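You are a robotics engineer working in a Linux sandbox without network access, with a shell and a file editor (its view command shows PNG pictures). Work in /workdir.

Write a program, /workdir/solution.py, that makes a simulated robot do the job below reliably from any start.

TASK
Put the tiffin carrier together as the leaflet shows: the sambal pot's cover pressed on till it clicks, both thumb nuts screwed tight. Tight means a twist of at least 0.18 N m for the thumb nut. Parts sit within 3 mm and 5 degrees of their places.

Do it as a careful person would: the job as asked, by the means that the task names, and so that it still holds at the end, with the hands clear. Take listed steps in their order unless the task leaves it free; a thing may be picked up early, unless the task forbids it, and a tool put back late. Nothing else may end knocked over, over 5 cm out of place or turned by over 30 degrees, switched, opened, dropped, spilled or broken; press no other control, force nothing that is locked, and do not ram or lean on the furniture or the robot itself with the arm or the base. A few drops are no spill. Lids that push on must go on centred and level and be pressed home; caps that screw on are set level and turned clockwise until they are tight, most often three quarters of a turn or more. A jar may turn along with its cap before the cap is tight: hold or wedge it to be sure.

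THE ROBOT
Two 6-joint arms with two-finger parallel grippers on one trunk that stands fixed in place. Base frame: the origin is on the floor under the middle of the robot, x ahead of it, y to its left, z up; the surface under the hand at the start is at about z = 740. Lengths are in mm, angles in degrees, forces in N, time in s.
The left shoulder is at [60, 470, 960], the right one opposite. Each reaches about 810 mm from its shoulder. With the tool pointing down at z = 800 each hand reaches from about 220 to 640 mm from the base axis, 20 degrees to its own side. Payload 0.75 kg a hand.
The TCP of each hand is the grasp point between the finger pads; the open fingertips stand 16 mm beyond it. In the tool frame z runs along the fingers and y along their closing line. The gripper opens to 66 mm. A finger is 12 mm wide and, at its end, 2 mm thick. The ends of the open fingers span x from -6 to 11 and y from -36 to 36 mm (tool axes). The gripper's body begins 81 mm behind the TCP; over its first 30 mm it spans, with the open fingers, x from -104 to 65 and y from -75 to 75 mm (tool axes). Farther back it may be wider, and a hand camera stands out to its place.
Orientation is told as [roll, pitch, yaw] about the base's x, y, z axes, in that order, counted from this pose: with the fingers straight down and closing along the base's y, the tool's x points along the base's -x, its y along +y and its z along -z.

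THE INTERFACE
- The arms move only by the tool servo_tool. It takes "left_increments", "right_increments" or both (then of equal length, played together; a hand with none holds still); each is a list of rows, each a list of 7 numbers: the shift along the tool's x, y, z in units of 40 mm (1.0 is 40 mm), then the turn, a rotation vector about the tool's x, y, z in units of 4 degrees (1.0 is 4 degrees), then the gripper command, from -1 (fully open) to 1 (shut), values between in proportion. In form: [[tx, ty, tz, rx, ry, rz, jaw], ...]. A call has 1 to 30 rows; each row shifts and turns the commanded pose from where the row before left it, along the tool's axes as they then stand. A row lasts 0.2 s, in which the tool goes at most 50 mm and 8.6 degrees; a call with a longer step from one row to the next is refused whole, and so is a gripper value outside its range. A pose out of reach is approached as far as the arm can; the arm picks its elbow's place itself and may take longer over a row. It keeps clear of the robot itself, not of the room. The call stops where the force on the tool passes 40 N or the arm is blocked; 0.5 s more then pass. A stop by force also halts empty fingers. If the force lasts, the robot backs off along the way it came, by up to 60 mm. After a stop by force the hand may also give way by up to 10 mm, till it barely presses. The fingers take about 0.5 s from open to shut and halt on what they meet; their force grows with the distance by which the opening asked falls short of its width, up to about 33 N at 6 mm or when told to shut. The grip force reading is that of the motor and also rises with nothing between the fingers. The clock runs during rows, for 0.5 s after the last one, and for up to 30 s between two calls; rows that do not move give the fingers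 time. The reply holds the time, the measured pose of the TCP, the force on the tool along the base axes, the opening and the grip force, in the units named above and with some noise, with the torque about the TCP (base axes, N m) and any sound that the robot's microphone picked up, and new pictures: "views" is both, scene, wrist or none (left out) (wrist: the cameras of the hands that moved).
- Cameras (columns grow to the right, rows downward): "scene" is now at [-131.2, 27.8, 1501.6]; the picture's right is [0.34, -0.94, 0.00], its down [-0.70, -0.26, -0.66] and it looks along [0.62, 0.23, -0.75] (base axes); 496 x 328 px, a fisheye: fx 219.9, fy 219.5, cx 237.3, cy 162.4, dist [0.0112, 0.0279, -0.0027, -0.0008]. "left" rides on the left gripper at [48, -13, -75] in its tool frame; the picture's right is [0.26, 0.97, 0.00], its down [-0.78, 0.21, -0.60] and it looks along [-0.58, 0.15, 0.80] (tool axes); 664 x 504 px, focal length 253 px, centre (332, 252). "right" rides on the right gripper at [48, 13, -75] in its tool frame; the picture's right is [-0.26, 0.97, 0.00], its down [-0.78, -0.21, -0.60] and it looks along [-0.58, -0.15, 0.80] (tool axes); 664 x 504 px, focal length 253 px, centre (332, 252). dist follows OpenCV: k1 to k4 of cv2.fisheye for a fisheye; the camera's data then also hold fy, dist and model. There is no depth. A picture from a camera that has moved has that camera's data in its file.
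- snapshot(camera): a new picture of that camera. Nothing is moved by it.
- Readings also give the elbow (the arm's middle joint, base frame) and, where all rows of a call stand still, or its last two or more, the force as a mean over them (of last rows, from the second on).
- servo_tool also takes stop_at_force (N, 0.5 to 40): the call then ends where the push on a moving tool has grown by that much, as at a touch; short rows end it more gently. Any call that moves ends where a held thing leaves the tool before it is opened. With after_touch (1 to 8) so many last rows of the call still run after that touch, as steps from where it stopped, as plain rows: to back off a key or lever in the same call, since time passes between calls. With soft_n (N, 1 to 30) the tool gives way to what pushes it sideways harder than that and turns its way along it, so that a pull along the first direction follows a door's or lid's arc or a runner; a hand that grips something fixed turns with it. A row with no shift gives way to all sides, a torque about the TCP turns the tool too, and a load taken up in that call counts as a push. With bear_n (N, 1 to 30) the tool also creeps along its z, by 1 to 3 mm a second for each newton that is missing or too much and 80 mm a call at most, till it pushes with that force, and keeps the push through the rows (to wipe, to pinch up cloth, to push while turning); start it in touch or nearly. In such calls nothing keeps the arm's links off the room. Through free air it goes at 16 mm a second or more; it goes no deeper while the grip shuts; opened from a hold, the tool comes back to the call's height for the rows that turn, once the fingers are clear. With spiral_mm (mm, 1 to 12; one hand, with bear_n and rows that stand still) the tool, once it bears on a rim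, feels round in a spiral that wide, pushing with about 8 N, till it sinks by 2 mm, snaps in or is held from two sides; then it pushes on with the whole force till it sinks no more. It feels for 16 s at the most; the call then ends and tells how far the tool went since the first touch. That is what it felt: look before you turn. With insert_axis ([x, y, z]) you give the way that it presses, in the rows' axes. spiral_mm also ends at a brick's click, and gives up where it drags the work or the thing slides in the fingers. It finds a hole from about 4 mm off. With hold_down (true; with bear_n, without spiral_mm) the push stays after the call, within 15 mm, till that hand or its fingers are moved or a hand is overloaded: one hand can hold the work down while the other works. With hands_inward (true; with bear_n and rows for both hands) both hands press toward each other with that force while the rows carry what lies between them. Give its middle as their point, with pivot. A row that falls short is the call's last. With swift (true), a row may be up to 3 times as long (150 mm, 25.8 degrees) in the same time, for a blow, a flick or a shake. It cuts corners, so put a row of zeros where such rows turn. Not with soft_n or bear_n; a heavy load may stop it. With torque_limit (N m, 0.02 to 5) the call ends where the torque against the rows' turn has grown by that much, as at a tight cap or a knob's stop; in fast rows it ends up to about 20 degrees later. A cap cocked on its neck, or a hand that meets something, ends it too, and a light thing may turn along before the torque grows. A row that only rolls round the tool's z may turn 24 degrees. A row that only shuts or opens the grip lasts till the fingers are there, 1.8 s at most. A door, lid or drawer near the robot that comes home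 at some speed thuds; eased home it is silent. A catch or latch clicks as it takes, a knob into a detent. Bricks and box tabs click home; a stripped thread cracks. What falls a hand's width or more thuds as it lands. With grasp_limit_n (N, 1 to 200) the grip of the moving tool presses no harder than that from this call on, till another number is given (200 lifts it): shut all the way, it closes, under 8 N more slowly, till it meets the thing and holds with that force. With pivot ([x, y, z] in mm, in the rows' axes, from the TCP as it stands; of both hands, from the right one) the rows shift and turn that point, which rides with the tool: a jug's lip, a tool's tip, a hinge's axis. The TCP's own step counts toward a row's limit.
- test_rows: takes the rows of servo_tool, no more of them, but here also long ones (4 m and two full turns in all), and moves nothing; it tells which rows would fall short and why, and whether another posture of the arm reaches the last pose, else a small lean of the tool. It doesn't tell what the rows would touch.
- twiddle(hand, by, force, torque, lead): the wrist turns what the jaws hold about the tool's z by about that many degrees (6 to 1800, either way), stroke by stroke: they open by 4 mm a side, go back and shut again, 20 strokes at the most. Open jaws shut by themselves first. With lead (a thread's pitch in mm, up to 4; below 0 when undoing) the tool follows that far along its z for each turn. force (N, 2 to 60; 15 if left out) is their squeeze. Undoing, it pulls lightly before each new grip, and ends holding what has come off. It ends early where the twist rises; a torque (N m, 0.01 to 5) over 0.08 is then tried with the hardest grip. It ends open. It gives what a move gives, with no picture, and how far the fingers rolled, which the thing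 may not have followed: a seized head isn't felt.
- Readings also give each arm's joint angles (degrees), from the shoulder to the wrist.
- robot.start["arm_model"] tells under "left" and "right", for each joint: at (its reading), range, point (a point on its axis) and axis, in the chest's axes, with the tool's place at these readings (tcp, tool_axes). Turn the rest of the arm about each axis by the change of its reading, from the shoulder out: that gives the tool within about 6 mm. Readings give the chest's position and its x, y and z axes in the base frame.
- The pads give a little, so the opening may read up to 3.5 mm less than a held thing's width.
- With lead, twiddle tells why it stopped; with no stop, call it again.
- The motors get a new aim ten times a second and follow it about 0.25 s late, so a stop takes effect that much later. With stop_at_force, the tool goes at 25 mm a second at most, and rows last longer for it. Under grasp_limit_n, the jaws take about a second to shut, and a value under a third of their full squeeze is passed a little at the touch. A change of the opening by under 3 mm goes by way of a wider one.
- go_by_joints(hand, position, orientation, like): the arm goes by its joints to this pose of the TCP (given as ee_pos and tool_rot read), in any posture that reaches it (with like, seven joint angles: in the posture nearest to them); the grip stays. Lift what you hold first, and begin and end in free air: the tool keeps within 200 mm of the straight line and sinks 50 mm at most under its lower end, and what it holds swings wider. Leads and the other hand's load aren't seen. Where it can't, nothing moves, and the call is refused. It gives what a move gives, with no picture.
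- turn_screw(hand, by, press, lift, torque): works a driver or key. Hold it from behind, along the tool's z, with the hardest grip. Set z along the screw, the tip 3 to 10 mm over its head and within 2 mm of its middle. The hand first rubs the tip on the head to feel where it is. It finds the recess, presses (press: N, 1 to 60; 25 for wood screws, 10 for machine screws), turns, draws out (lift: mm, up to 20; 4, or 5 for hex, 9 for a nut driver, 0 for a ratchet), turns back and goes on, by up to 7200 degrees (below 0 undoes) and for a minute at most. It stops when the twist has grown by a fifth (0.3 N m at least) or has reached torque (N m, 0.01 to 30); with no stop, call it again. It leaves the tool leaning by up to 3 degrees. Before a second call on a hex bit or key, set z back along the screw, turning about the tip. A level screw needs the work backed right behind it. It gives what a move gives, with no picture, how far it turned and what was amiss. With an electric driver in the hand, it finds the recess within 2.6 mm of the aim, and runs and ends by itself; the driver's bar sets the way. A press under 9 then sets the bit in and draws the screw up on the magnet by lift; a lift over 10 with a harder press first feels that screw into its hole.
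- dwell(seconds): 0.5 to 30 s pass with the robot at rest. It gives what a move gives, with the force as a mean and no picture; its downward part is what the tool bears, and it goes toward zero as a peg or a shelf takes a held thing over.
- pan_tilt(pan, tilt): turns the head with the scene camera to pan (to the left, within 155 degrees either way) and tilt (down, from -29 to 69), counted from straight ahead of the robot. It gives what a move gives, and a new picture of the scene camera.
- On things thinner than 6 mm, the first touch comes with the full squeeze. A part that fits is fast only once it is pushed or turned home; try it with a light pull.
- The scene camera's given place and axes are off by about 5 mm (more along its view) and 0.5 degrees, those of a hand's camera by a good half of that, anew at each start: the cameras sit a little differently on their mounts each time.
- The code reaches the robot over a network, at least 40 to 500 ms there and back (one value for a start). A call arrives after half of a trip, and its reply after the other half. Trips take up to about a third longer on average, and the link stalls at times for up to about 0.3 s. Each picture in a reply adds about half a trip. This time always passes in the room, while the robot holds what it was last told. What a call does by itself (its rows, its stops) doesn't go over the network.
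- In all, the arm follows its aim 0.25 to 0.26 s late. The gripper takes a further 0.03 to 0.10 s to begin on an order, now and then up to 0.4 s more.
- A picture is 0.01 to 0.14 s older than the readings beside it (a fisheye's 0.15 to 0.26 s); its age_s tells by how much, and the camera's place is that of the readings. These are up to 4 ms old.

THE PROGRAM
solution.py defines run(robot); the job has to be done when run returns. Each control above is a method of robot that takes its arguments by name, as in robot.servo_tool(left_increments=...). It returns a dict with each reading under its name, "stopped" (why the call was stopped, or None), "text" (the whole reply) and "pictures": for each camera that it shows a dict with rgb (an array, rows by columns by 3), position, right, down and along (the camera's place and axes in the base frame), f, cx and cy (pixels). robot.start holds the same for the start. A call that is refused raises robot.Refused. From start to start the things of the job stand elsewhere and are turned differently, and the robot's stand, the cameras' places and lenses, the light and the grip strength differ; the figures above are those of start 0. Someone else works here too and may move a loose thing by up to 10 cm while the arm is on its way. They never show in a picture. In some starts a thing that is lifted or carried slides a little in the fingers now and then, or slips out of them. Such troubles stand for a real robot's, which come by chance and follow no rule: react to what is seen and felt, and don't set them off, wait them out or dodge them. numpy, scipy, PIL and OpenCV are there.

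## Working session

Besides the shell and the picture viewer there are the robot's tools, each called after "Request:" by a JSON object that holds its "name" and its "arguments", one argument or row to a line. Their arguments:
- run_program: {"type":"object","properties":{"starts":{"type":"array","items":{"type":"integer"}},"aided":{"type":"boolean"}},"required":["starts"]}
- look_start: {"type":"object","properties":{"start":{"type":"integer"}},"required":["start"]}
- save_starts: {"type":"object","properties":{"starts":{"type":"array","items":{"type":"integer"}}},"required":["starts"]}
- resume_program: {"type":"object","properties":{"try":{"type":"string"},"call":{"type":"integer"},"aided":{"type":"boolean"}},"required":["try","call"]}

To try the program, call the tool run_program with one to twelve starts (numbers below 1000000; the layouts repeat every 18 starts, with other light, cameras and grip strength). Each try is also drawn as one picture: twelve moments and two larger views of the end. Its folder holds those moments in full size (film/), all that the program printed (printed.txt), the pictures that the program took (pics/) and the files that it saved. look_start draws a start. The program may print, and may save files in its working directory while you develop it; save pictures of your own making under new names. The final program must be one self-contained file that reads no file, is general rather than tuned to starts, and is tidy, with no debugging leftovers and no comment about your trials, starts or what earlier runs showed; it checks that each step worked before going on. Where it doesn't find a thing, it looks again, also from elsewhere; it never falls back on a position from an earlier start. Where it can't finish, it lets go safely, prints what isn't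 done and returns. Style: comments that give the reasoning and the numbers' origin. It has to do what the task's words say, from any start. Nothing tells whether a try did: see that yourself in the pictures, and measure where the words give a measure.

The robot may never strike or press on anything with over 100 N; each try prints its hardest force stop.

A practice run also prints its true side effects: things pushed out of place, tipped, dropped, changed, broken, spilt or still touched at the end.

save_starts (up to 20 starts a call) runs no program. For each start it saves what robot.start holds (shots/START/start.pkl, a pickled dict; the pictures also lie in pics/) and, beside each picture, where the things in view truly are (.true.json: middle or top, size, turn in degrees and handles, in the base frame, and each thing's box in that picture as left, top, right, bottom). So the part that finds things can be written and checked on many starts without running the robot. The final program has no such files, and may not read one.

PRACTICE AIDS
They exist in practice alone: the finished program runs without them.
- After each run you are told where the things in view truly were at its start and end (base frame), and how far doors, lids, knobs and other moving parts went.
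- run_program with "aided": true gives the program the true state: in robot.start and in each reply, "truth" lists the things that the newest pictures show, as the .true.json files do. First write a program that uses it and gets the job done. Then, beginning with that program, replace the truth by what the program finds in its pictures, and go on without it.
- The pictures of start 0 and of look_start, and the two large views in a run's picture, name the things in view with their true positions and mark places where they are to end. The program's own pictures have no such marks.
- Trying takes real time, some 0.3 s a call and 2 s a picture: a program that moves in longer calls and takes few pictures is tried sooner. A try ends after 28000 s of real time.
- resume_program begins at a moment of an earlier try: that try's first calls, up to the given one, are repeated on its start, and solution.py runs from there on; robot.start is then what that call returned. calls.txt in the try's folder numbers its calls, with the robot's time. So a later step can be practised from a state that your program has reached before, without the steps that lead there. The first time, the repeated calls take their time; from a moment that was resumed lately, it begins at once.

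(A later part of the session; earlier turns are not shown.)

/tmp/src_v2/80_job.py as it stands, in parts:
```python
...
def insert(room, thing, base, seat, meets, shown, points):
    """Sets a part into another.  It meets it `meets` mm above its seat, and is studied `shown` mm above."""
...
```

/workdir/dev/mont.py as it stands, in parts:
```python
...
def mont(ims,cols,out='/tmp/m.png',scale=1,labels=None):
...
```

```bash
cd /workdir; grep -n -E "leant|stopped in|struck|touch" runs/022_start19/text.txt | sed -E 's/left_wrist_force.*left_joint/left_joint/; s/right_ee_pos.*right_elbow[^|]*//; s/chest position.*head pan[^|]*//' | cut -c1-520; echo; grep -l -E "leant" runs/02[12]*/text.txt
```

```text
444:444 servo_tool t: 847.3 | left_ee_pos: [218.6, 208.6, 1030.5] | left_tool_rot: [-35.9, -21.6, 10.1] | left_joint angles: [63.1, -33.9, 0.0, 135.7, -10.8, 38.1, 72.1] | left_elbow: [6.9, 574.8, 1241.9] | | left joints allow a turn about the tool's z of: [240.0, -100.0] | the left upper arm leant on something, up to 34 N | | hardest press of base, trunk or arm so far: 34 N | stops so far: 1 | stopped in row 7 (left hand): the arm was blocked (upper arm on something outside); the commanded pose is now the measured
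445:445 go_by_joints t: 848.1 | left_ee_pos: [218.7, 207.9, 1030.8] | left_tool_rot: [-36.0, -21.7, 10.0] | left_joint angles: [63.1, -33.9, 0.0, 135.7, -10.7, 37.9, 71.9] | left_elbow: [6.9, 574.8, 1241.9] | | the left upper arm leant on something, up to 10 N | | hardest press of base, trunk or arm so far: 34 N | stops so far: 1
446:446 go_by_joints t: 848.9 | left_ee_pos: [217.4, 207.7, 1030.2] | left_tool_rot: [-36.0, -21.4, 9.7] | left_joint angles: [63.0, -33.9, 0.0, 135.7, -10.0, 38.0, 71.3] | left_elbow: [6.9, 574.8, 1241.9] | | the left upper arm leant on something, up to 6 N | | hardest press of base, trunk or arm so far: 34 N | stops so far: 1
447:447 go_by_joints t: 849.7 | left_ee_pos: [217.4, 207.7, 1030.2] | left_tool_rot: [-36.0, -21.4, 9.7] | left_joint angles: [63.0, -33.9, 0.0, 135.7, -9.9, 38.0, 71.3] | left_elbow: [6.9, 574.8, 1241.9] | | the left upper arm leant on something, up to 7 N | | hardest press of base, trunk or arm so far: 34 N | stops so far: 1
448:448 servo_tool t: 851.1 | left_ee_pos: [217.5, 207.6, 1030.3] | left_tool_rot: [-36.0, -21.4, 9.7] | left_joint angles: [63.0, -33.9, 0.0, 135.7, -9.9, 37.9, 71.3] | left_elbow: [6.9, 574.8, 1241.9] | | left joints allow a turn about the tool's z of: [240.0, -100.0] | the left upper arm leant on something, up to 8 N | | hardest press of base, trunk or arm so far: 34 N | stops so far: 1
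449:449 servo_tool t: 852.4 | left_ee_pos: [216.5, 206.0, 1049.4] | left_tool_rot: [-35.0, -21.0, 9.0] | left_joint angles: [63.1, -34.0, 0.0, 131.6, -8.6, 43.0, 69.6] | left_elbow: [6.9, 574.8, 1241.9] | | left joints allow a turn about the tool's z of: [240.0, -100.0] | the left upper arm leant on something, up to 12 N | | hardest press of base, trunk or arm so far: 34 N | stops so far: 1
450:450 servo_tool t: 853.6 | left_ee_pos: [215.9, 205.2, 1070.8] | left_tool_rot: [-34.4, -20.7, 8.6] | left_joint angles: [63.2, -34.0, 0.0, 127.2, -7.7, 48.0, 68.5] | left_elbow: [7.0, 575.8, 1241.9] | | left joints allow a turn about the tool's z of: [240.0, -100.0] | the left upper arm leant on something, up to 23 N | | hardest press of base, trunk or arm so far: 34 N | stops so far: 1
451:451 servo_tool t: 856.3 | left_ee_pos: [309.2, 398.9, 1016.7] | left_tool_rot: [-1.9, 0.2, -1.5] | left_joint angles: [14.4, -18.3, 0.0, 117.4, 1.9, 80.7, 12.6] | left_elbow: [23.1, 479.0, 1263.9] | | left joints allow a turn about the tool's z of: [180.0, -160.0] | the left upper arm leant on something, up to 14 N | | hardest press of base, trunk or arm so far: 34 N | stops so far: 1
521:521 servo_tool t: 971.6 | left_ee_pos: [194.4, 226.0, 965.5] | left_tool_rot: [-41.8, 3.8, 26.8] | left_joint angles: [55.4, -35.6, 0.0, 150.1, 19.0, 25.4, 69.4] | left_elbow: [-12.1, 573.9, 1239.1] | | left joints allow a turn about the tool's z of: [240.0, -100.0] | the left upper arm leant on something, up to 42 N | | hardest press of base, trunk or arm so far: 42 N | stops so far: 2, the hardest at 40 N | stopped in row 12 (left hand): the force on the tool passed its limit at 40 N (the readings are from af
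522:522 go_by_joints t: 972.4 | left_ee_pos: [194.7, 226.5, 965.2] | left_tool_rot: [-41.6, 3.6, 26.8] | left_joint angles: [55.4, -35.6, 0.0, 150.1, 18.5, 25.5, 69.7] | left_elbow: [-12.1, 573.9, 1239.1] | | the left upper arm leant on something, up to 14 N | | hardest press of base, trunk or arm so far: 42 N | stops so far: 2, the hardest at 40 N
523:523 go_by_joints t: 973.2 | left_ee_pos: [194.7, 226.5, 965.2] | left_tool_rot: [-41.6, 3.6, 26.8] | left_joint angles: [55.4, -35.6, 0.0, 150.1, 18.5, 25.5, 69.7] | left_elbow: [-12.1, 573.9, 1239.1] | | the left upper arm leant on something, up to 7 N | | hardest press of base, trunk or arm so far: 42 N | stops so far: 2, the hardest at 40 N
524:524 go_by_joints t: 974.1 | left_ee_pos: [194.8, 226.4, 965.2] | left_tool_rot: [-41.6, 3.6, 26.8] | left_joint angles: [55.4, -35.6, 0.0, 150.1, 18.5, 25.5, 69.7] | left_elbow: [-12.1, 573.9, 1239.1] | | the left upper arm leant on something, up to 8 N | | hardest press of base, trunk or arm so far: 42 N | stops so far: 2, the hardest at 40 N
525:525 servo_tool t: 975.3 | left_ee_pos: [194.8, 226.4, 965.3] | left_tool_rot: [-41.6, 3.6, 26.8] | left_joint angles: [55.4, -35.6, 0.0, 150.1, 18.5, 25.5, 69.7] | left_elbow: [-12.1, 573.9, 1239.1] | | left joints allow a turn about the tool's z of: [240.0, -100.0] | the left upper arm leant on something, up to 7 N | | hardest press of base, trunk or arm so far: 42 N | stops so far: 2, the hardest at 40 N
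526:526 servo_tool t: 976.5 | left_ee_pos: [193.6, 225.5, 979.1] | left_tool_rot: [-39.2, 4.2, 26.7] | left_joint angles: [55.5, -35.9, 0.0, 146.3, 15.6, 31.8, 73.3] | left_elbow: [-12.0, 575.0, 1238.0] | | left joints allow a turn about the tool's z of: [250.0, -100.0] | the left upper arm leant on something, up to 28 N | | hardest press of base, trunk or arm so far: 42 N | stops so far: 2, the hardest at 40 N
527:527 servo_tool t: 977.8 | left_ee_pos: [193.5, 224.7, 993.3] | left_tool_rot: [-37.1, 4.4, 26.7] | left_joint angles: [55.6, -35.8, 0.0, 142.5, 13.4, 37.6, 75.7] | left_elbow: [-12.0, 575.0, 1238.0] | | left joints allow a turn about the tool's z of: [250.0, -100.0] | the left upper arm leant on something, up to 39 N | | hardest press of base, trunk or arm so far: 42 N | stops so far: 2, the hardest at 40 N
528:528 servo_tool t: 980.8 | left_ee_pos: [309.4, 399.0, 1015.9] | left_tool_rot: [-1.8, 0.2, -1.5] | left_joint angles: [14.4, -18.3, 0.0, 117.5, 1.9, 80.6, 12.6] | left_elbow: [24.0, 479.0, 1263.9] | | left joints allow a turn about the tool's z of: [180.0, -160.0] | the left upper arm leant on something, up to 34 N | | hardest press of base, trunk or arm so far: 42 N | stops so far: 2, the hardest at 40 N
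603:603 servo_tool t: 1104.5 | left_ee_pos: [213.6, 221.4, 1014.4] | left_tool_rot: [-30.7, -28.6, -12.7] | left_joint angles: [53.8, -36.1, 0.0, 140.0, 11.3, 36.1, 26.3] | left_elbow: [-16.2, 574.1, 1237.2] | | left joints allow a turn about the tool's z of: [200.0, -150.0] | the left upper arm leant on something, up to 18 N | | hardest press of base, trunk or arm so far: 42 N | stops so far: 2, the hardest at 40 N
604:604 servo_tool t: 1106.3 | left_ee_pos: [308.5, 134.8, 1039.1] | left_tool_rot: [-22.1, -37.2, -40.1] | left_joint angles: [44.2, -10.2, 0.0, 115.5, 31.1, 40.6, -21.2] | left_elbow: [64.2, 466.0, 1266.0] | | left joints allow a turn about the tool's z of: [150.0, -190.0] | the left upper arm leant on something, up to 17 N | | hardest press of base, trunk or arm so far: 42 N | stops so far: 2, the hardest at 40 N

runs/021_start12/text.txt
runs/022_start19/text.txt
```

View /workdir/runs/022_start19/film.png

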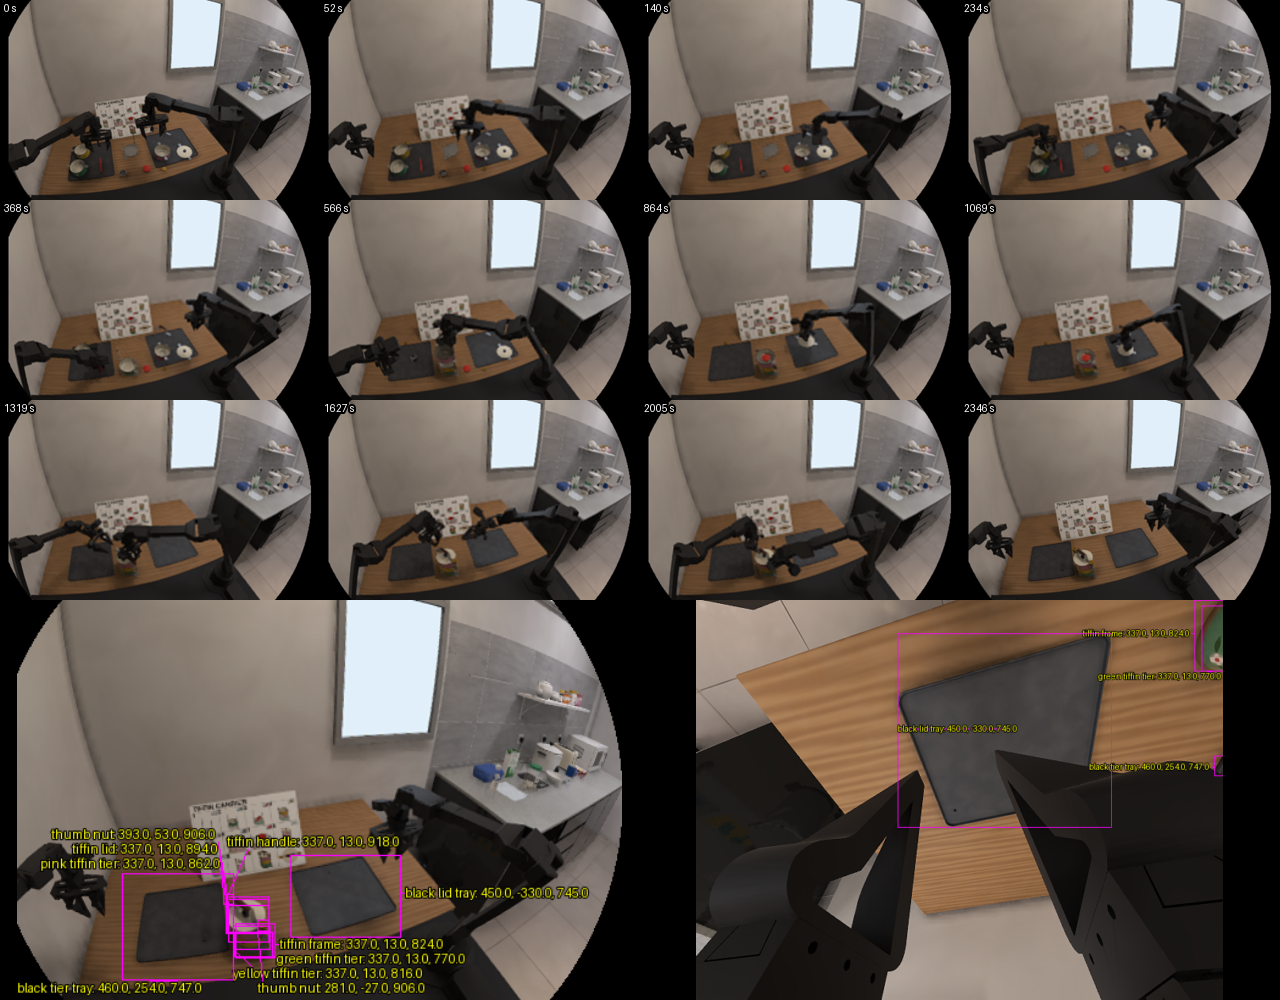

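View /workdir/runs/022_start22/look119.jpg

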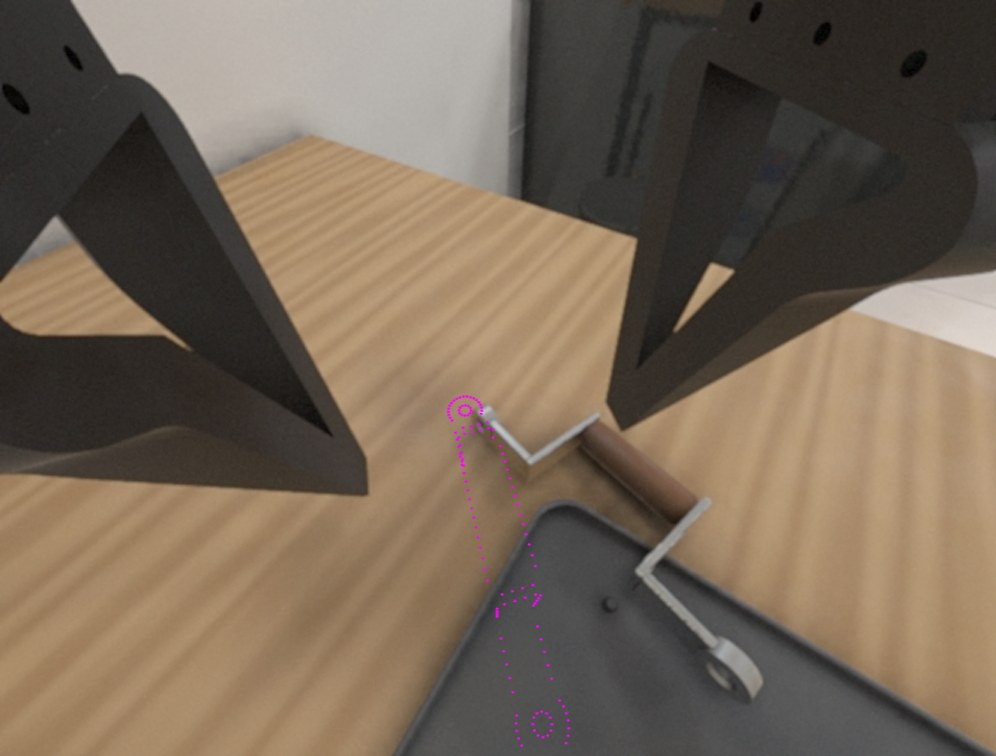

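```bash
cd /workdir; ls runs/022_start22 | head -n 12; ls runs/022_start22/pics | head -n 6; ls runs/022_start22/pics | wc -l; sed -n 148,165p runs/022_start22/log.txt | cut -c1-200; grep -n -E "^(DONE|fetch|aside|site|pick)|MAKE" runs/022_start22/log.txt | cut -c1-160 | head -n 60; grep -n "leant" runs/021_start12/text.txt | sed -E 's/left_wrist_force.*left_joint/left_joint/; s/chest position.*head pan[^|]*//' | cut -c1-800 | head -n 3
```

```text
calls.txt
film
film.png
log.txt
look014.jpg
look015.jpg
look016.jpg
look017.jpg
look018.jpg
look019.jpg
look020.jpg
look021.jpg
000_left.json
000_left.png
000_right.json
000_right.png
000_scene.json
000_scene.png
736
  [ 1.46 -0.09 -0.04 -4.09  0.97  1.04  0.88  0.51  2.25] 
  [-0.25  0.07  0.02  0.6  -0.07 -1.51 -1.3  -0.12  2.55]
SURVEY 220.0 
  green tiffin tier true [364.0, 316.0, 769.0] yaw -82.0 tilt 0 | est [362.2 314.4 769.4] yaw 97.9 tilt 0.2 
  yellow tiffin tier true [507.0, 315.0, 769.0] yaw 100.0 tilt 0 | est [504.6 314.  769.5] yaw 99.7 tilt 0.1 
  pink tiffin tier true [403.0, -237.0, 769.0] yaw 178.0 tilt 0 | est [ 402.4 -237.4  769.2] yaw 178.2 tilt 0.1 
  tiffin lid true [438.0, -416.0, 757.0] yaw 70.0 tilt 0 | est [ 436.7 -414.6  756.6] yaw 69.9 tilt 0.8 
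  tiffin frame true [431.0, -37.0, 824.0] yaw -75.0 tilt 0 | est [430.1 -37.4 824.3] yaw 104.8 tilt 0.2 
  tiffin handle true [604.0, -440.0, 769.0] yaw 137.0 tilt 2 | est [ 602.7 -439.1  767.9] yaw 137.1 tilt 1.7 
  tier divider true [386.0, 178.0, 762.0] yaw -82.0 tilt 0 | est [384.5 176.3 763.1] yaw 7.8 tilt 0.0 
  sambal pot true [485.0, 166.0, 759.0] yaw 35.0 tilt 0 | est [482.9 164.6 759. ] yaw -1.6 tilt 0.0 
  sambal pot cover true [581.0, -197.0, 750.0] yaw 160.0 tilt 0 | est [ 579.9 -197.1  748.9] yaw 4.1 tilt 1.7 
  thumb nut true [329.0, 130.0, 752.0] yaw 94.0 tilt 0 | est [327.8 128.4 752.9] yaw -1.1 tilt 1.6 
  thumb nut true [323.0, -106.0, 748.0] yaw 155.0 tilt 0 | est [ 322.6 -106.7  748.2] yaw 2.8 tilt 0.1 
  tray true [445.0, 267.0, 747.0] yaw -82.0 tilt 0 | est [442.5 267.5 747. ] yaw 7.5 tilt 0.0 
  tray true [456.0, -324.0, 745.0] yaw -92.0 tilt 0 | est [ 452.5 -322.5  747. ] yaw -1.5 tilt 0.0 
  leaflet true [731.0, -53.0, 873.0] yaw -91.0 tilt 0 | est [635. -55. 873.] yaw -1.5 tilt 0.0
DONE finding the things 210.5
165:DONE finding the things 210.5
167:site [330. -10. 740.] -25.000000000000004 ['thumb nut']
168:aside thumb nut [ 505. -300.  744.] right
173:pick thumb nut right miss [-0.14  0.18  0.98  0.29 -0.11 -0.05] [54. 37.  5.  0. 48. 51.]
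186:fetch tiffin frame right [ 69.   0. 110.] 1.2246467991473532e-16
191:pick tiffin frame right miss [ 0.06 -0.13  0.7  -0.18  0.12  0.  ] [ 43.  43. -27.   0.  74.  28.]
204:DONE setting up the frame 280.5
206:fetch green tiffin tier left [28.3  45.29 36.  ] 1.6
211:pick green tiffin tier left miss [-0.11  0.11 -1.03 -0.13 -0.27  0.45] [-29.  13.  44.   0.  34.  86.]
238:   MAKE WAY
269:DONE fitting the green tiffin tier 390.1
271:fetch tier divider left [-16.   0.  26.] 1.8900000000000001
276:pick tier divider left miss [ 0.72 -0.12 -0.44 -0.16 -0.32  0.21] [-50.  29.  19.  22.  37. -74.]
315:DONE fitting the tier divider 466.9
317:fetch yellow tiffin tier left [ 0.  53.4 36. ] 0.0
322:pick yellow tiffin tier left miss [ 0.46 -0.97 -0.14 -0.16 -0.1  -0.13] [-17.  45. -17.   0.  62.  63.]
363:   MAKE WAY
381:DONE fitting the yellow tiffin tier 586.7
383:fetch pink tiffin tier right [ 0.  53.4 36. ] 0.0
388:pick pink tiffin tier right miss [-0.89 -0.3  -1.09 -0.23  0.17  0.04] [39. 34.  5.  0. 51. 41.]
422:   MAKE WAY
436:DONE fitting the pink tiffin tier 681.2
438:fetch sambal pot left [ 0.  0. 24.] 0.0
443:pick sambal pot left miss [-0.11  0.58  1.32  0.01 -0.02 -0.03] [-36.  47. -19.   0.  61. -34.]
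495:DONE fitting the sambal pot 762.1
497:fetch sambal pot cover right [0. 0. 5.] 0.0
502:pick sambal pot cover right miss [-0.14 -0.97  1.38 -0.43 -0.06 -0.  ] [ 28.  65. -51.   1.  76. -67.]
540:   MAKE WAY
562:DONE closing the sambal pot 890.7
564:fetch tiffin lid right [ 0.  0. 18.] 0.0
569:pick tiffin lid right miss [-0.11  0.67 -0.34  0.38 -0.18  0.7 ] [ 10.  26.  25.  -1.  40. -59.]
609:   MAKE WAY
624:DONE fitting the tiffin lid 992.7
626:fetch tiffin handle right [ 0.  0. 40.] 0.0
1326:fetch tiffin handle left [ 0.  0. 40.] 1.25
1361:DONE clearing the hands 2144.8
442:442 servo_tool t: 834.2 | left_ee_pos: [271.7, 375.9, 1000.5] | left_tool_rot: [14.6, -30.0, -25.1] | left_joint angles: [43.8, -41.0, 0.0, 142.0, -27.6, 57.9, 33.1] | left_elbow: [-50.0, 574.9, 1225.9] | right_ee_pos: [331.4, 6.8, 952.7] | right_tool_rot: [-0.4, -0.9, 39.3] | right_wrist_force: [2.8, 5.4, 1.0] | right_ft_torque: [0.01, 0.07, 0.03] | right_grip_width: 19.7 | right_finger_force: 32.7 | right_joint angles: [60.6, 42.5, 0.0, 45.3, -0.6, 91.6, 21.2] | right_elbow: [181.0, -255.0, 1141.1] | left joints allow a turn about the tool's z of: [210.0, -140.0] | the left upper arm leant on something, up to 7 N | 
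443:443 servo_tool t: 837.2 | left_ee_pos: [248.3, 97.1, 1011.9] | left_tool_rot: [16.7, -49.6, -70.5] | left_joint angles: [71.5, -11.5, 0.0, 127.2, -50.6, 22.9, 48.9] | left_elbow: [59.0, 471.9, 1265.9] | right_ee_pos: [331.8, 6.5, 952.1] | right_tool_rot: [-0.4, -0.8, 39.3] | right_wrist_force: [1.9, 3.7, 2.1] | right_ft_torque: [-0.06, 0.05, -0.01] | right_grip_width: 19.7 | right_finger_force: 32.9 | right_joint angles: [60.5, 42.5, 0.0, 45.3, -0.6, 91.5, 21.2] | right_elbow: [181.0, -255.0, 1141.1] | left joints allow a turn about the tool's z of: [220.0, -120.0] | the left upper arm leant on something, up to 10 N | 
449:449 servo_tool t: 846.4 | left_ee_pos: [270.4, 238.2, 1026.0] | left_tool_rot: [43.9, -28.5, -92.3] | left_joint angles: [64.6, -32.5, 0.0, 140.4, -47.9, 37.7, 13.8] | left_elbow: [11.9, 570.0, 1245.0] | right_ee_pos: [332.6, 5.6, 946.8] | right_tool_rot: [-0.6, -0.7, 39.2] | right_wrist_force: [2.9, 5.1, 0.0] | right_ft_torque: [0.01, 0.05, 0.09] | right_grip_width: 19.7 | right_finger_force: 33.6 | right_joint angles: [60.5, 42.5, 0.0, 46.5, -0.8, 90.6, 21.2] | right_elbow: [182.1, -255.0, 1141.0] | left joints allow a turn about the tool's z of: [190.0, -160.0] | the left upper arm leant on something, up to 21 N | 
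```

```bash
cd /workdir; sed -n '166,190p;383,392p;497,507p;564,574p' runs/022_start22/log.txt | cut -c1-200; cat dev/mont.py | head -n 21
```

```text
CALL 82 cpu 75 235 MB
site [330. -10. 740.] -25.000000000000004 ['thumb nut']
aside thumb nut [ 505. -300.  744.] right
   view right blur 2.85 -> 1.40 stays
   look 24 right thumb nut match 0.79 share 1.00 [-0.15  0.55 -0.85  0.19  0.34  0.  ] sd 3.0
  measured blur 0.89 true [323.0, -106.0, 748.0] yaw 155.0 tilt 0 | est [ 322.3 -106.2  747.9] yaw 2.8 tilt 0.1
   look 25 right thumb nut match 0.84 share 1.00 [ 0.06  0.19 -0.45  0.43  0.32  0.05] sd 1.0
pick thumb nut right miss [-0.14  0.18  0.98  0.29 -0.11 -0.05] [54. 37.  5.  0. 48. 51.]
   width 24.9 33.4
   view right blur 3.31 -> 1.34 stays
   look 26 right thumb nut match 0.94 share 0.82 [ 0.78 -0.5  -0.98 -0.77  0.3  -0.01] sd 4.1
  measured blur 0.88 true [322.0, -108.0, 817.0] yaw 156.0 tilt 1 | est [ 321.6 -108.5  815.4] yaw 2.9 tilt 1.4
   view right blur 3.31 -> 1.34 stays
   look 27 right thumb nut match 0.94 share 0.82 [ 0.66  0.15  0.42 -0.44 -0.84  0.  ] sd 4.1
  measured blur 0.88 true [506.0, -299.0, 784.0] yaw 153.0 tilt 1 | est [ 505.8 -299.4  783. ] yaw -0.0 tilt 0.8
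   lower [ -0.06  -1.16 -16.1    0.12   0.01  -0.46] [-2.8, 0.7, 2.4] 24.9
   lower [ 0.17 -0.85 -0.61  0.03 -0.09  0.05] [-0.6, 0.4, 2.7] 24.9
   view right blur 4.30 -> 1.60 stays
   look 28 right thumb nut match 0.74 share 1.00 [-1.06  0.96  1.87 -0.16 -0.17  0.  ] sd 4.4
  measured blur 1.05 true [506.0, -299.0, 752.0] yaw 153.0 tilt 0 | est [ 504.4 -299.1  752. ] yaw 0.0 tilt 0.0
fetch tiffin frame right [ 69.   0. 110.] 1.2246467991473532e-16
   view right blur 3.53 -> 1.49 stays
   look 29 right tiffin frame match 0.87 share 0.88 [-0.33  0.23 -0.34 -0.03  0.07  0.02] sd 3.1
  measured blur 0.94 true [431.0, -37.0, 824.0] yaw -75.0 tilt 0 | est [430.3 -37.  823.9] yaw -75.2 tilt 0.1
   look 30 right tiffin frame match 0.84 share 0.85 [ 0.04  0.05 -0.27 -0.09 -0.02 -0.01] sd 1.2
fetch pink tiffin tier right [ 0.  53.4 36. ] 0.0
   view right blur 3.50 -> 1.39 stays
   look 69 right pink tiffin tier match 0.82 share 0.90 [-0.08 -0.16 -0.15  0.03  0.45 -0.27] sd 3.0
  measured blur 0.76 true [403.0, -237.0, 769.0] yaw 178.0 tilt 0 | est [ 402.1 -237.9  769.5] yaw -2.0 tilt 0.3
   look 70 right pink tiffin tier match 0.87 share 0.64 [-0.05  0.08 -0.63  0.2  -0.05  0.08] sd 1.0
pick pink tiffin tier right miss [-0.89 -0.3  -1.09 -0.23  0.17  0.04] [39. 34.  5.  0. 51. 41.]
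   width 2.7 33.1
   view right blur 6.13 -> 1.50 stays
   look 71 right pink tiffin tier match 0.94 share 0.39 [ 0.44  0.4  -1.29  0.56 -0.11  1.03] sd 5.7
  measured blur 0.73 true [403.0, -238.0, 835.0] yaw 179.0 tilt 1 | est [ 401.5 -238.7  834.3] yaw -0.8 tilt 0.9
fetch sambal pot cover right [0. 0. 5.] 0.0
   view right blur 3.09 -> 1.59 stays
   look 93 right sambal pot cover match 0.86 share 1.00 [-0.3  -0.49  0.43  0.05 -4.02 -0.7 ] sd 3.6
  measured blur 1.02 true [581.0, -197.0, 750.0] yaw 160.0 tilt 0 | est [ 580.1 -198.3  749.4] yaw 93.9 tilt 2.9
   look 94 right sambal pot cover match 0.94 share 1.00 [-0.66  0.2   0.06  1.26  2.54  0.16] sd 1.2
pick sambal pot cover right miss [-0.14 -0.97  1.38 -0.43 -0.06 -0.  ] [ 28.  65. -51.   1.  76. -67.]
   width 52.8 32.6
   view right blur 3.32 -> 1.30 stays
   look 95 right sambal pot cover match 0.90 share 0.94 [ 1.07  3.17 -0.25  1.42 -4.21 -0.24] sd 4.1
  measured blur 0.75 true [571.0, -199.0, 796.0] yaw 162.0 tilt 6 | est [ 569.9 -200.5  795.4] yaw 94.0 tilt 5.3
   view left blur 3.80 -> 1.89 moves
fetch tiffin lid right [ 0.  0. 18.] 0.0
   view right blur 3.77 -> 1.54 stays
   look 107 right tiffin lid match 0.84 share 0.82 [ 0.53 12.11  0.06  0.77  0.26  0.64] sd 3.6
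  measured blur 0.77 true [427.0, -410.0, 757.0] yaw 70.0 tilt 1 | est [ 425.5 -410.5  756.6] yaw 70.5 tilt 0.7
   look 108 right tiffin lid match 0.84 share 0.71 [-0.02  0.28 -0.63  0.   -0.24 -0.01] sd 1.0
pick tiffin lid right miss [-0.11  0.67 -0.34  0.38 -0.18  0.7 ] [ 10.  26.  25.  -1.  40. -59.]
   width 19.8 33.3
   view right blur 5.22 -> 1.38 stays
   look 109 right tiffin lid match 0.90 share 0.45 [ 0.24  0.94  0.43 -0.06 -0.2   0.03] sd 4.2
  measured blur 0.68 true [426.0, -409.0, 829.0] yaw 71.0 tilt 0 | est [ 425.1 -409.8  827.7] yaw 70.7 tilt 0.4
   view left blur 5.17 -> 1.22 moves
import sys,pickle,numpy as np,cv2
def mont(ims,cols,out='/tmp/m.png',scale=1,labels=None):
    ims=[cv2.resize(np.ascontiguousarray(i),None,fx=scale,fy=scale,interpolation=cv2.INTER_CUBIC if scale>1 else cv2.INTER_AREA) for i in ims]
    h=max(i.shape[0] for i in ims);w=max(i.shape[1] for i in ims); rows=-(-len(ims)//cols)
    W=np.zeros((rows*h,cols*w,3),np.uint8)
    for k,i in enumerate(ims):
        if i.ndim==2: i=np.dstack([i]*3)
        i=i.copy()
        if labels is not None: cv2.putText(i,str(labels[k]),(4,16),0,.55,(0,255,255),1,cv2.LINE_AA)
        W[k//cols*h:k//cols*h+i.shape[0],k%cols*w:k%cols*w+i.shape[1]]=i
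    cv2.imwrite(out,W[...,::-1])
def plot(x,y,size=(240,200),lines=True,title=''):
    x=np.asarray(x,float);Y=np.asarray(y,float).reshape(len(x),-1); im=np.full((size[1],size[0],3),255,np.uint8)
    lo=np.array([x.min(),Y.min()]);hi=np.array([x.max(),Y.max()]); f=lambda p:((np.array(p)-lo)/(hi-lo+1e-9)*[size[0]-20,-(size[1]-40)]+[10,size[1]-18]).astype(np.int32)
    z=f([0,0]); cv2.line(im,(int(z[0]),0),(int(z[0]),size[1]),(200,200,200)); cv2.line(im,(0,int(z[1])),(size[0],int(z[1])),(200,200,200))
    for k,c in zip(range(Y.shape[1]),[(200,0,0),(0,150,0),(0,0,220),(200,150,0),(150,0,150),(0,150,150)]):
        P=f(np.c_[x,Y[:,k]])
        if lines: cv2.polylines(im,[P],False,tuple(int(v*.4+150) for v in c),1,cv2.LINE_AA)
        for p in P: cv2.circle(im,(int(p[0]),int(p[1])),1,c,-1)
    cv2.putText(im,'%s y %.2f..%.2f'%(title,lo[1],hi[1]),(3,12),0,.4,(0,0,0),1,cv2.LINE_AA); cv2.putText(im,'x %.2f..%.2f'%(lo[0],hi[0]),(3,size[1]-4),0,.4,(0,0,0),1,cv2.LINE_AA); cv2.rectangle(im,(0,0),(size[0]-1,size[1]-1),(0,0,0))
    return im
```

```bash
cd /workdir; python3 - <<'E'
import sys; sys.path.insert(0,'dev')
from mont import *
ims=[cv2.imread(f'runs/022_start22/look{n:03d}.jpg')[...,::-1] for n in (93,94,95,107)]
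mont(ims,2,scale=.75,labels=(93,94,95,107))
E
grep -h -A1 "^pick" runs/02[12]*/log.txt | grep -v "^--" | paste - - | awk '{n=""; for(i=2;i<=NF;i++){if($i=="left"||$i=="right")break; n=n" "$i}; for(i=1;i<=NF;i++) if($i=="width") print n, $(i+1), $(i+2)}' | sort | awk '{k=""; for(i=1;i<=NF-2;i++)k=k" "$i; a[k]=a[k]" "$(NF-1)} END{for(k in a)print k,":",a[k]}'
```

```text
 tier divider :  1.7 1.7 1.8 1.8 1.8 1.8 1.8 1.8 1.8 1.8 1.8 1.8 1.8 1.8 1.8 1.8 1.9 1.9 1.9 1.9 2.0 2.0 2.0 2.0 2.1
 thumb nut :  24.1 24.2 24.2 24.2 24.2 24.3 24.3 24.3 24.3 24.3 24.4 24.4 24.4 24.4 24.5 24.5 24.5 24.5 24.5 24.6 24.6 24.6 24.6 24.6 24.7 24.7 24.8 24.8 24.8 24.8 24.8 24.8 24.8 24.8 24.8 24.8 24.8 24.9 24.9 24.9 24.9 24.9 24.9 24.9 24.9 24.9 24.9 24.9 24.9 25.0 25.0 25.0 25.2 25.2 26.5
 green tiffin tier :  2.4 2.4 2.5 2.5 2.6 2.6 2.6 2.6 2.6 2.6 2.6 2.6 2.6 2.6 2.7 2.7 2.7 2.7 2.7 2.7 2.8 2.8 2.9 2.9
 yellow tiffin tier :  2.3 2.4 2.4 2.5 2.5 2.5 2.6 2.6 2.6 2.6 2.6 2.6 2.6 2.6 2.7 2.7 2.7 2.7 2.7 2.7 2.8 2.8 2.9
 tiffin frame :  5.1 5.1 5.1 5.2 5.2 5.2 5.2 5.2 5.2 5.2 5.2 5.2 5.2 5.3 5.3 5.3 5.3 5.3 5.3 5.3 5.3 5.4 5.4 5.5
 tiffin lid :  19.7 19.7 19.7 19.8 19.8 19.8 19.8 19.8 19.8 19.8 19.8 19.9 19.9 19.9 20.0 20.0 20.0 20.0 20.0
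 sambal pot :  42.2 42.3 42.3 42.3 42.3 42.3 42.3 42.3 42.3 42.4 42.5 42.5 42.5 42.6 42.6 42.6 42.6 42.7 42.7 42.8 42.8 42.8 42.8 42.8 42.8 42.8 42.8 42.9 42.9 42.9 42.9 42.9
 tiffin handle :  16.3 16.5 16.6 16.6 16.6 16.6 16.6 16.6 16.7 16.8 16.8 16.8 16.8 16.8 16.9
 sambal pot cover :  48.5 48.6 48.7 48.7 48.7 48.8 48.8 49.0 49.0 49.0 49.0 49.1 49.1 49.2 49.2 49.2 49.2 49.2 49.3 49.3 49.3 49.3 49.4 49.4 49.4 52.1 52.8
 pink tiffin tier :  2.3 2.3 2.4 2.4 2.4 2.4 2.4 2.5 2.5 2.5 2.6 2.6 2.6 2.6 2.6 2.6 2.6 2.7 2.7 2.7 2.7 2.8 2.8 2.9 2.9 2.9
```

View /tmp/m.png

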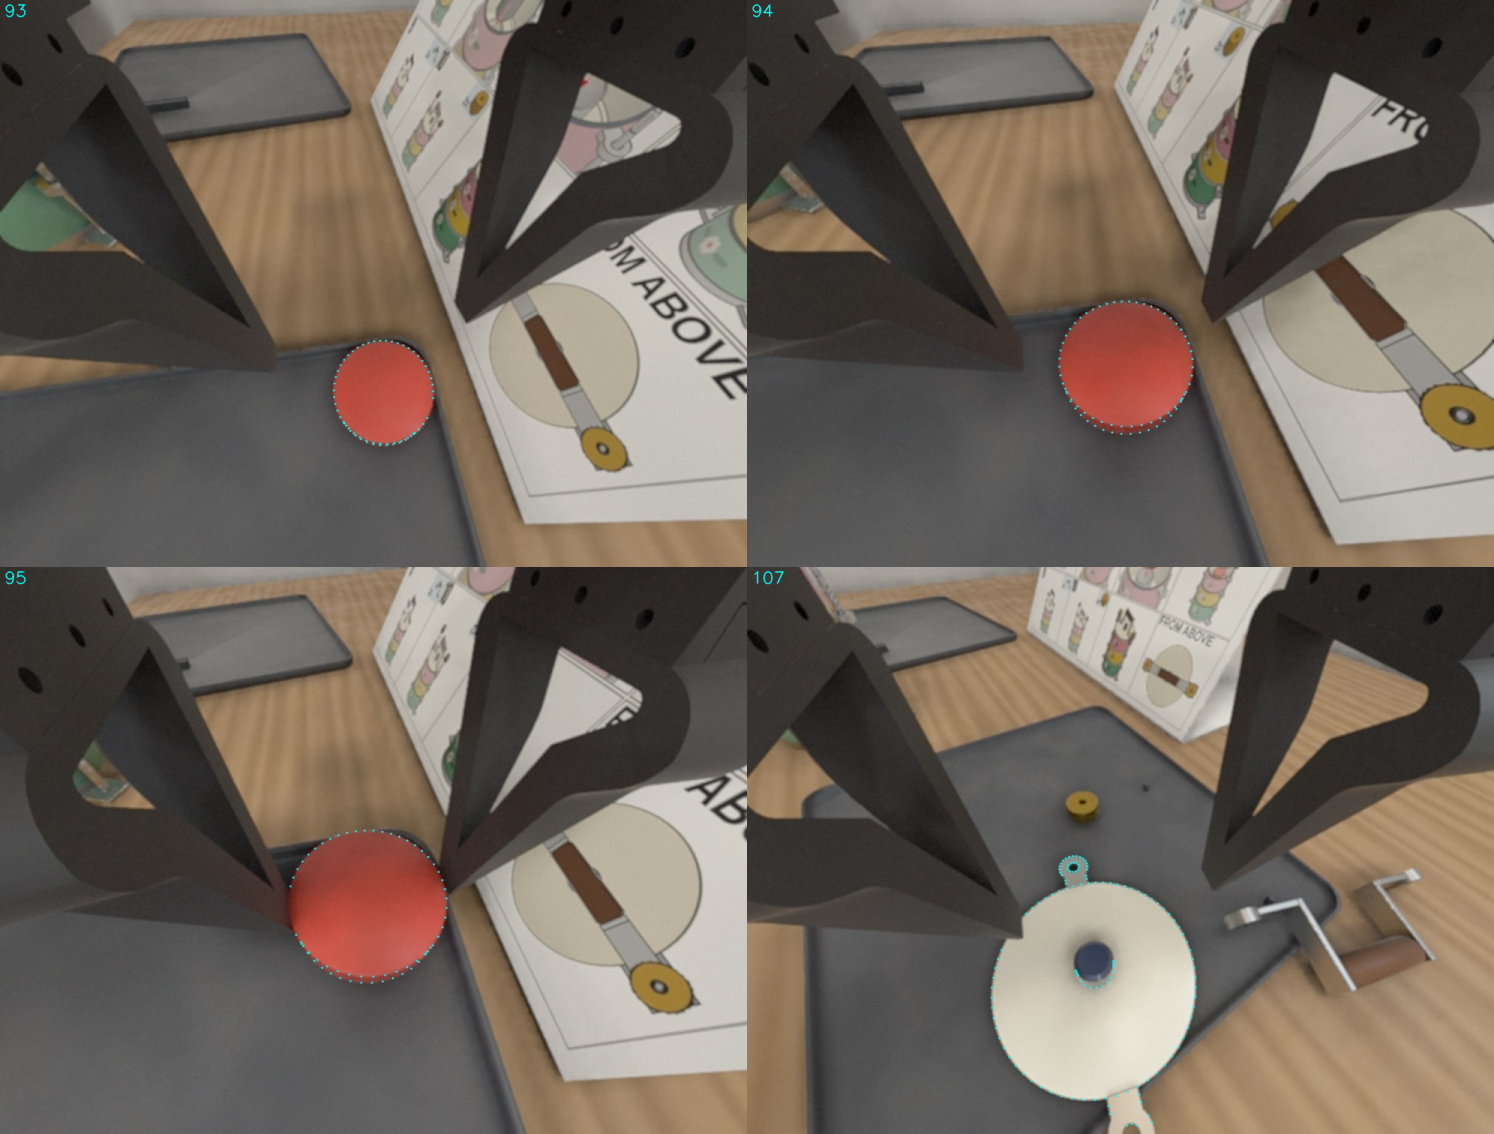

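```bash
cd /workdir; echo == 28; sed -n '752,769p' runs/022_start28/log.txt | cut -c1-220; grep -n -A16 "^SURVEY" runs/022_start28/log.txt | grep -E "nut|SURVEY" | cut -c1-200;  echo == 34;  sed -n '590,631p' runs/022_start34/log.txt | cut -c1-220
```

```text
== 28
   look 142 left thumb nut match 0.78 share 1.00 [ 1.02 -0.95 -2.47 -0.52 -0.14  0.11] sd 3.5
   view left blur 1.04 -> 0.66 moves
   look 143 left tiffin lid match 0.73 share 0.50 [ 1.44  0.5   1.25  0.42  0.29 -0.5 ] sd 1.1
   look 143 left tiffin frame match 0.60 share 0.22 [-0.96 -0.42  0.29 -0.07 -0.03  0.15] sd 0.8
   look 143 left thumb nut match 0.87 share 1.00 [-1.12  0.05  0.39 -0.38 -0.38 -0.01] sd 1.6
  measured blur 0.47 true [385.0, 32.0, 907.0] yaw 178.0 tilt 0 | est [391.5  35.4 907.3] yaw 33.3 tilt 0.5 true [326.0, -3.0, 824.0] yaw -149.0 tilt 0 | est [333.1  -3.1 824.5] yaw 33.3 tilt 0.2
SEAT thumb nut [ 0.69  0.32 -0.41 -0.53 -0.11  0.06] true [385.0, 32.0, 907.0] yaw 178.0 tilt 0 | est [391.5  35.4 907.3] yaw 33.3 tilt 0.5
DONE starting the first nut 1354.0
CALL 659 cpu 245 231 MB
fetch thumb nut right [ 0.  0. 11.] 0.0
   view right blur 2.85 -> 1.39 stays
   look 144 right thumb nut match 0.95 share 1.00 [ 0.48 -0.5   1.36  0.06 -0.29 -0.09] sd 3.0
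  measured blur 0.79 true [513.0, -461.0, 748.0] yaw -26.0 tilt 0 | est [ 523.  -456.2  748. ] yaw 91.3 tilt 0.1
   look 145 right thumb nut match 0.89 share 1.00 [-0.35  0.11  1.82 -0.03  0.13 -0.03] sd 1.0
pick thumb nut right miss [-0.36  0.91  0.43 -0.28  0.06 -0.24] [  1.  39.   1.   0.  50. -90.]
   width 24.8 28.4
TEXT 671 ['stopped in row 1 (right hand): the held thing left the tool; the commanded pose is now the measured one']
TROUBLE starting the second nut 1379.5 Traceback (most recent call last):
145:SURVEY 227.5 
155-  thumb nut true [272.0, -6.0, 748.0] yaw 147.0 tilt 0 | est [278.6  -3.5 747.9] yaw -11.7 tilt 0.0 
156-  thumb nut true [513.0, -461.0, 748.0] yaw -26.0 tilt 0 | est [ 522.8 -456.8  749.4] yaw 1.3 tilt 0.1 
805:SURVEY 227.5 
815-  thumb nut true [385.0, 32.0, 907.0] yaw 178.0 tilt 0 | est [391.1  37.9 906.9] yaw 33.1 tilt 0.7 
816-  thumb nut true [513.0, -461.0, 748.0] yaw -23.0 tilt 0 | est [ 523.3 -457.4  747.9] yaw 2.6 tilt 0.1 
820-fetch thumb nut right [ 0.  0. 11.] 0.0
== 34
   SEEN [-0.21  0.17 -6.82 -0.21  0.96 -6.57]
   lower [-0.4  -2.   -0.76 -0.24  0.3  -0.02] [3.0, 8.0, 3.8] 16.6
   lower [-0.46 -1.97 -0.76 -0.31  0.26  0.03] [3.8, 6.5, 3.5] 16.6
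   lower [-0.71 -2.09 -0.77 -0.7   0.37 -0.1 ] [4.7, 9.6, 5.0] 16.3
   in hand at [ 1.68  1.54  1.6   1.69  1.29 -0.05]
   view left blur 3.62 -> 0.80 stays
   look 113 left tiffin lid match 0.82 share 0.41 [ 0.11  0.74 -0.99  0.72  0.16 -0.28] sd 2.6
   look 113 left tiffin frame match 0.72 share 0.29 [-0.6   1.06 -0.34  0.31  0.24 -0.05] sd 1.2
   look 113 left tiffin handle match 0.86 share 0.88 [ 1.13  0.72  0.93 -0.05 -0.15  0.37] sd 3.5
   view right blur 0.55 -> 0.46 moves
   look 114 right tiffin lid match 0.84 share 0.42 [-0.6  -0.82  0.36 -0.62 -0.32 -0.32] sd 1.1
   look 114 right tiffin frame match 0.77 share 0.17 [ 0.35 -0.01  0.12  0.12 -0.19  0.21] sd 0.7
   look 114 right tiffin handle match 0.83 share 0.85 [-0.45 -0.69 -0.53 -0.26  0.37 -0.07] sd 0.6
  measured blur 0.36 true [378.0, 31.0, 918.0] yaw -149.0 tilt 0 | est [374.6  31.5 918.3] yaw 31.3 tilt 0.2 true [378.0, 30.0, 824.0] yaw -149.0 tilt 0 | est [374.  31. 824.] yaw 31.1 tilt 0.2
SEAT tiffin handle [ 0.59  0.25  0.08 -0.03  0.16  0.22] true [378.0, 31.0, 918.0] yaw -149.0 tilt 0 | est [374.6  31.5 918.3] yaw 31.3 tilt 0.2
DONE fitting the tiffin handle 1078.1
CALL 497 cpu 204 228 MB
aside thumb nut [490. 270. 744.] left
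   view left blur 2.85 -> 1.40 stays
   look 115 left thumb nut match 0.92 share 1.00 [ 0.55  0.38 -0.64 -0.06  0.49  0.  ] sd 3.0
  measured blur 0.84 true [573.0, 101.0, 748.0] yaw 40.0 tilt 0 | est [568.6 102.2 747.9] yaw -25.7 tilt 0.1
   look 116 left thumb nut match 0.06 share 1.00 [ 0.93 -0.21  0.41 -0.07  0.03 -0.01] sd 1.0
   look 116 left thumb nut match 0.10 share 1.00 [-0.42 -2.17  1.74  0.05  0.05 -0.09] sd 1.0
   view left blur 0.84 -> 0.76 stays
   look 117 left thumb nut match 0.08 share 1.00 [ 0.21  0.2   0.46 -0.   -0.07  0.01] sd 1.0
   look 117 left thumb nut match 0.11 share 1.00 [ 0.12 -3.12  1.78 -0.24  0.01 -0.13] sd 1.0
   view right blur 0.84 -> 0.84 stays
   look 118 right thumb nut match 0.00 share 0.00  sd 2.1
   look 118 right thumb nut match 0.00 share 0.00  sd 2.1
   view right blur 0.84 -> 1.00 moves
   look 119 right thumb nut match 0.15 share 0.42 [-0.41  0.26  0.26  0.01 -0.02  0.03] sd 1.2
   look 119 right thumb nut match 0.14 share 0.56 [-5.72 -1.25 -1.98 -0.25  0.23  0.34] sd 1.2
   view right blur 0.84 -> 0.94 moves
   look 120 right thumb nut match 0.24 share 0.45 [-5.18 -0.96 -0.29 -0.1   0.19  0.31] sd 1.2
   look 120 right thumb nut match 0.43 share 0.33 [-5.47 -0.72 -0.25 -0.03  0.21  0.33] sd 1.2
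   view right blur 0.84 -> 0.94 moves
   look 121 right thumb nut match 0.23 share 0.61 [-4.61 -1.34 -0.98 -0.19  0.14  0.32] sd 1.2
   look 121 right thumb nut match 0.31 share 0.45 [-8.29  0.2   2.04  0.12  0.41  0.62] sd 1.2
   view right blur 0.84 -> 0.94 moves
   look 122 right thumb nut match 0.29 share 0.38 [-3.73 -2.11 -1.03 -0.2   0.15  0.21] sd 1.2
   look 122 right thumb nut match 0.00 share 0.41  sd 1.2
TROUBLE starting the first nut 1119.3 Traceback (most recent call last):
```

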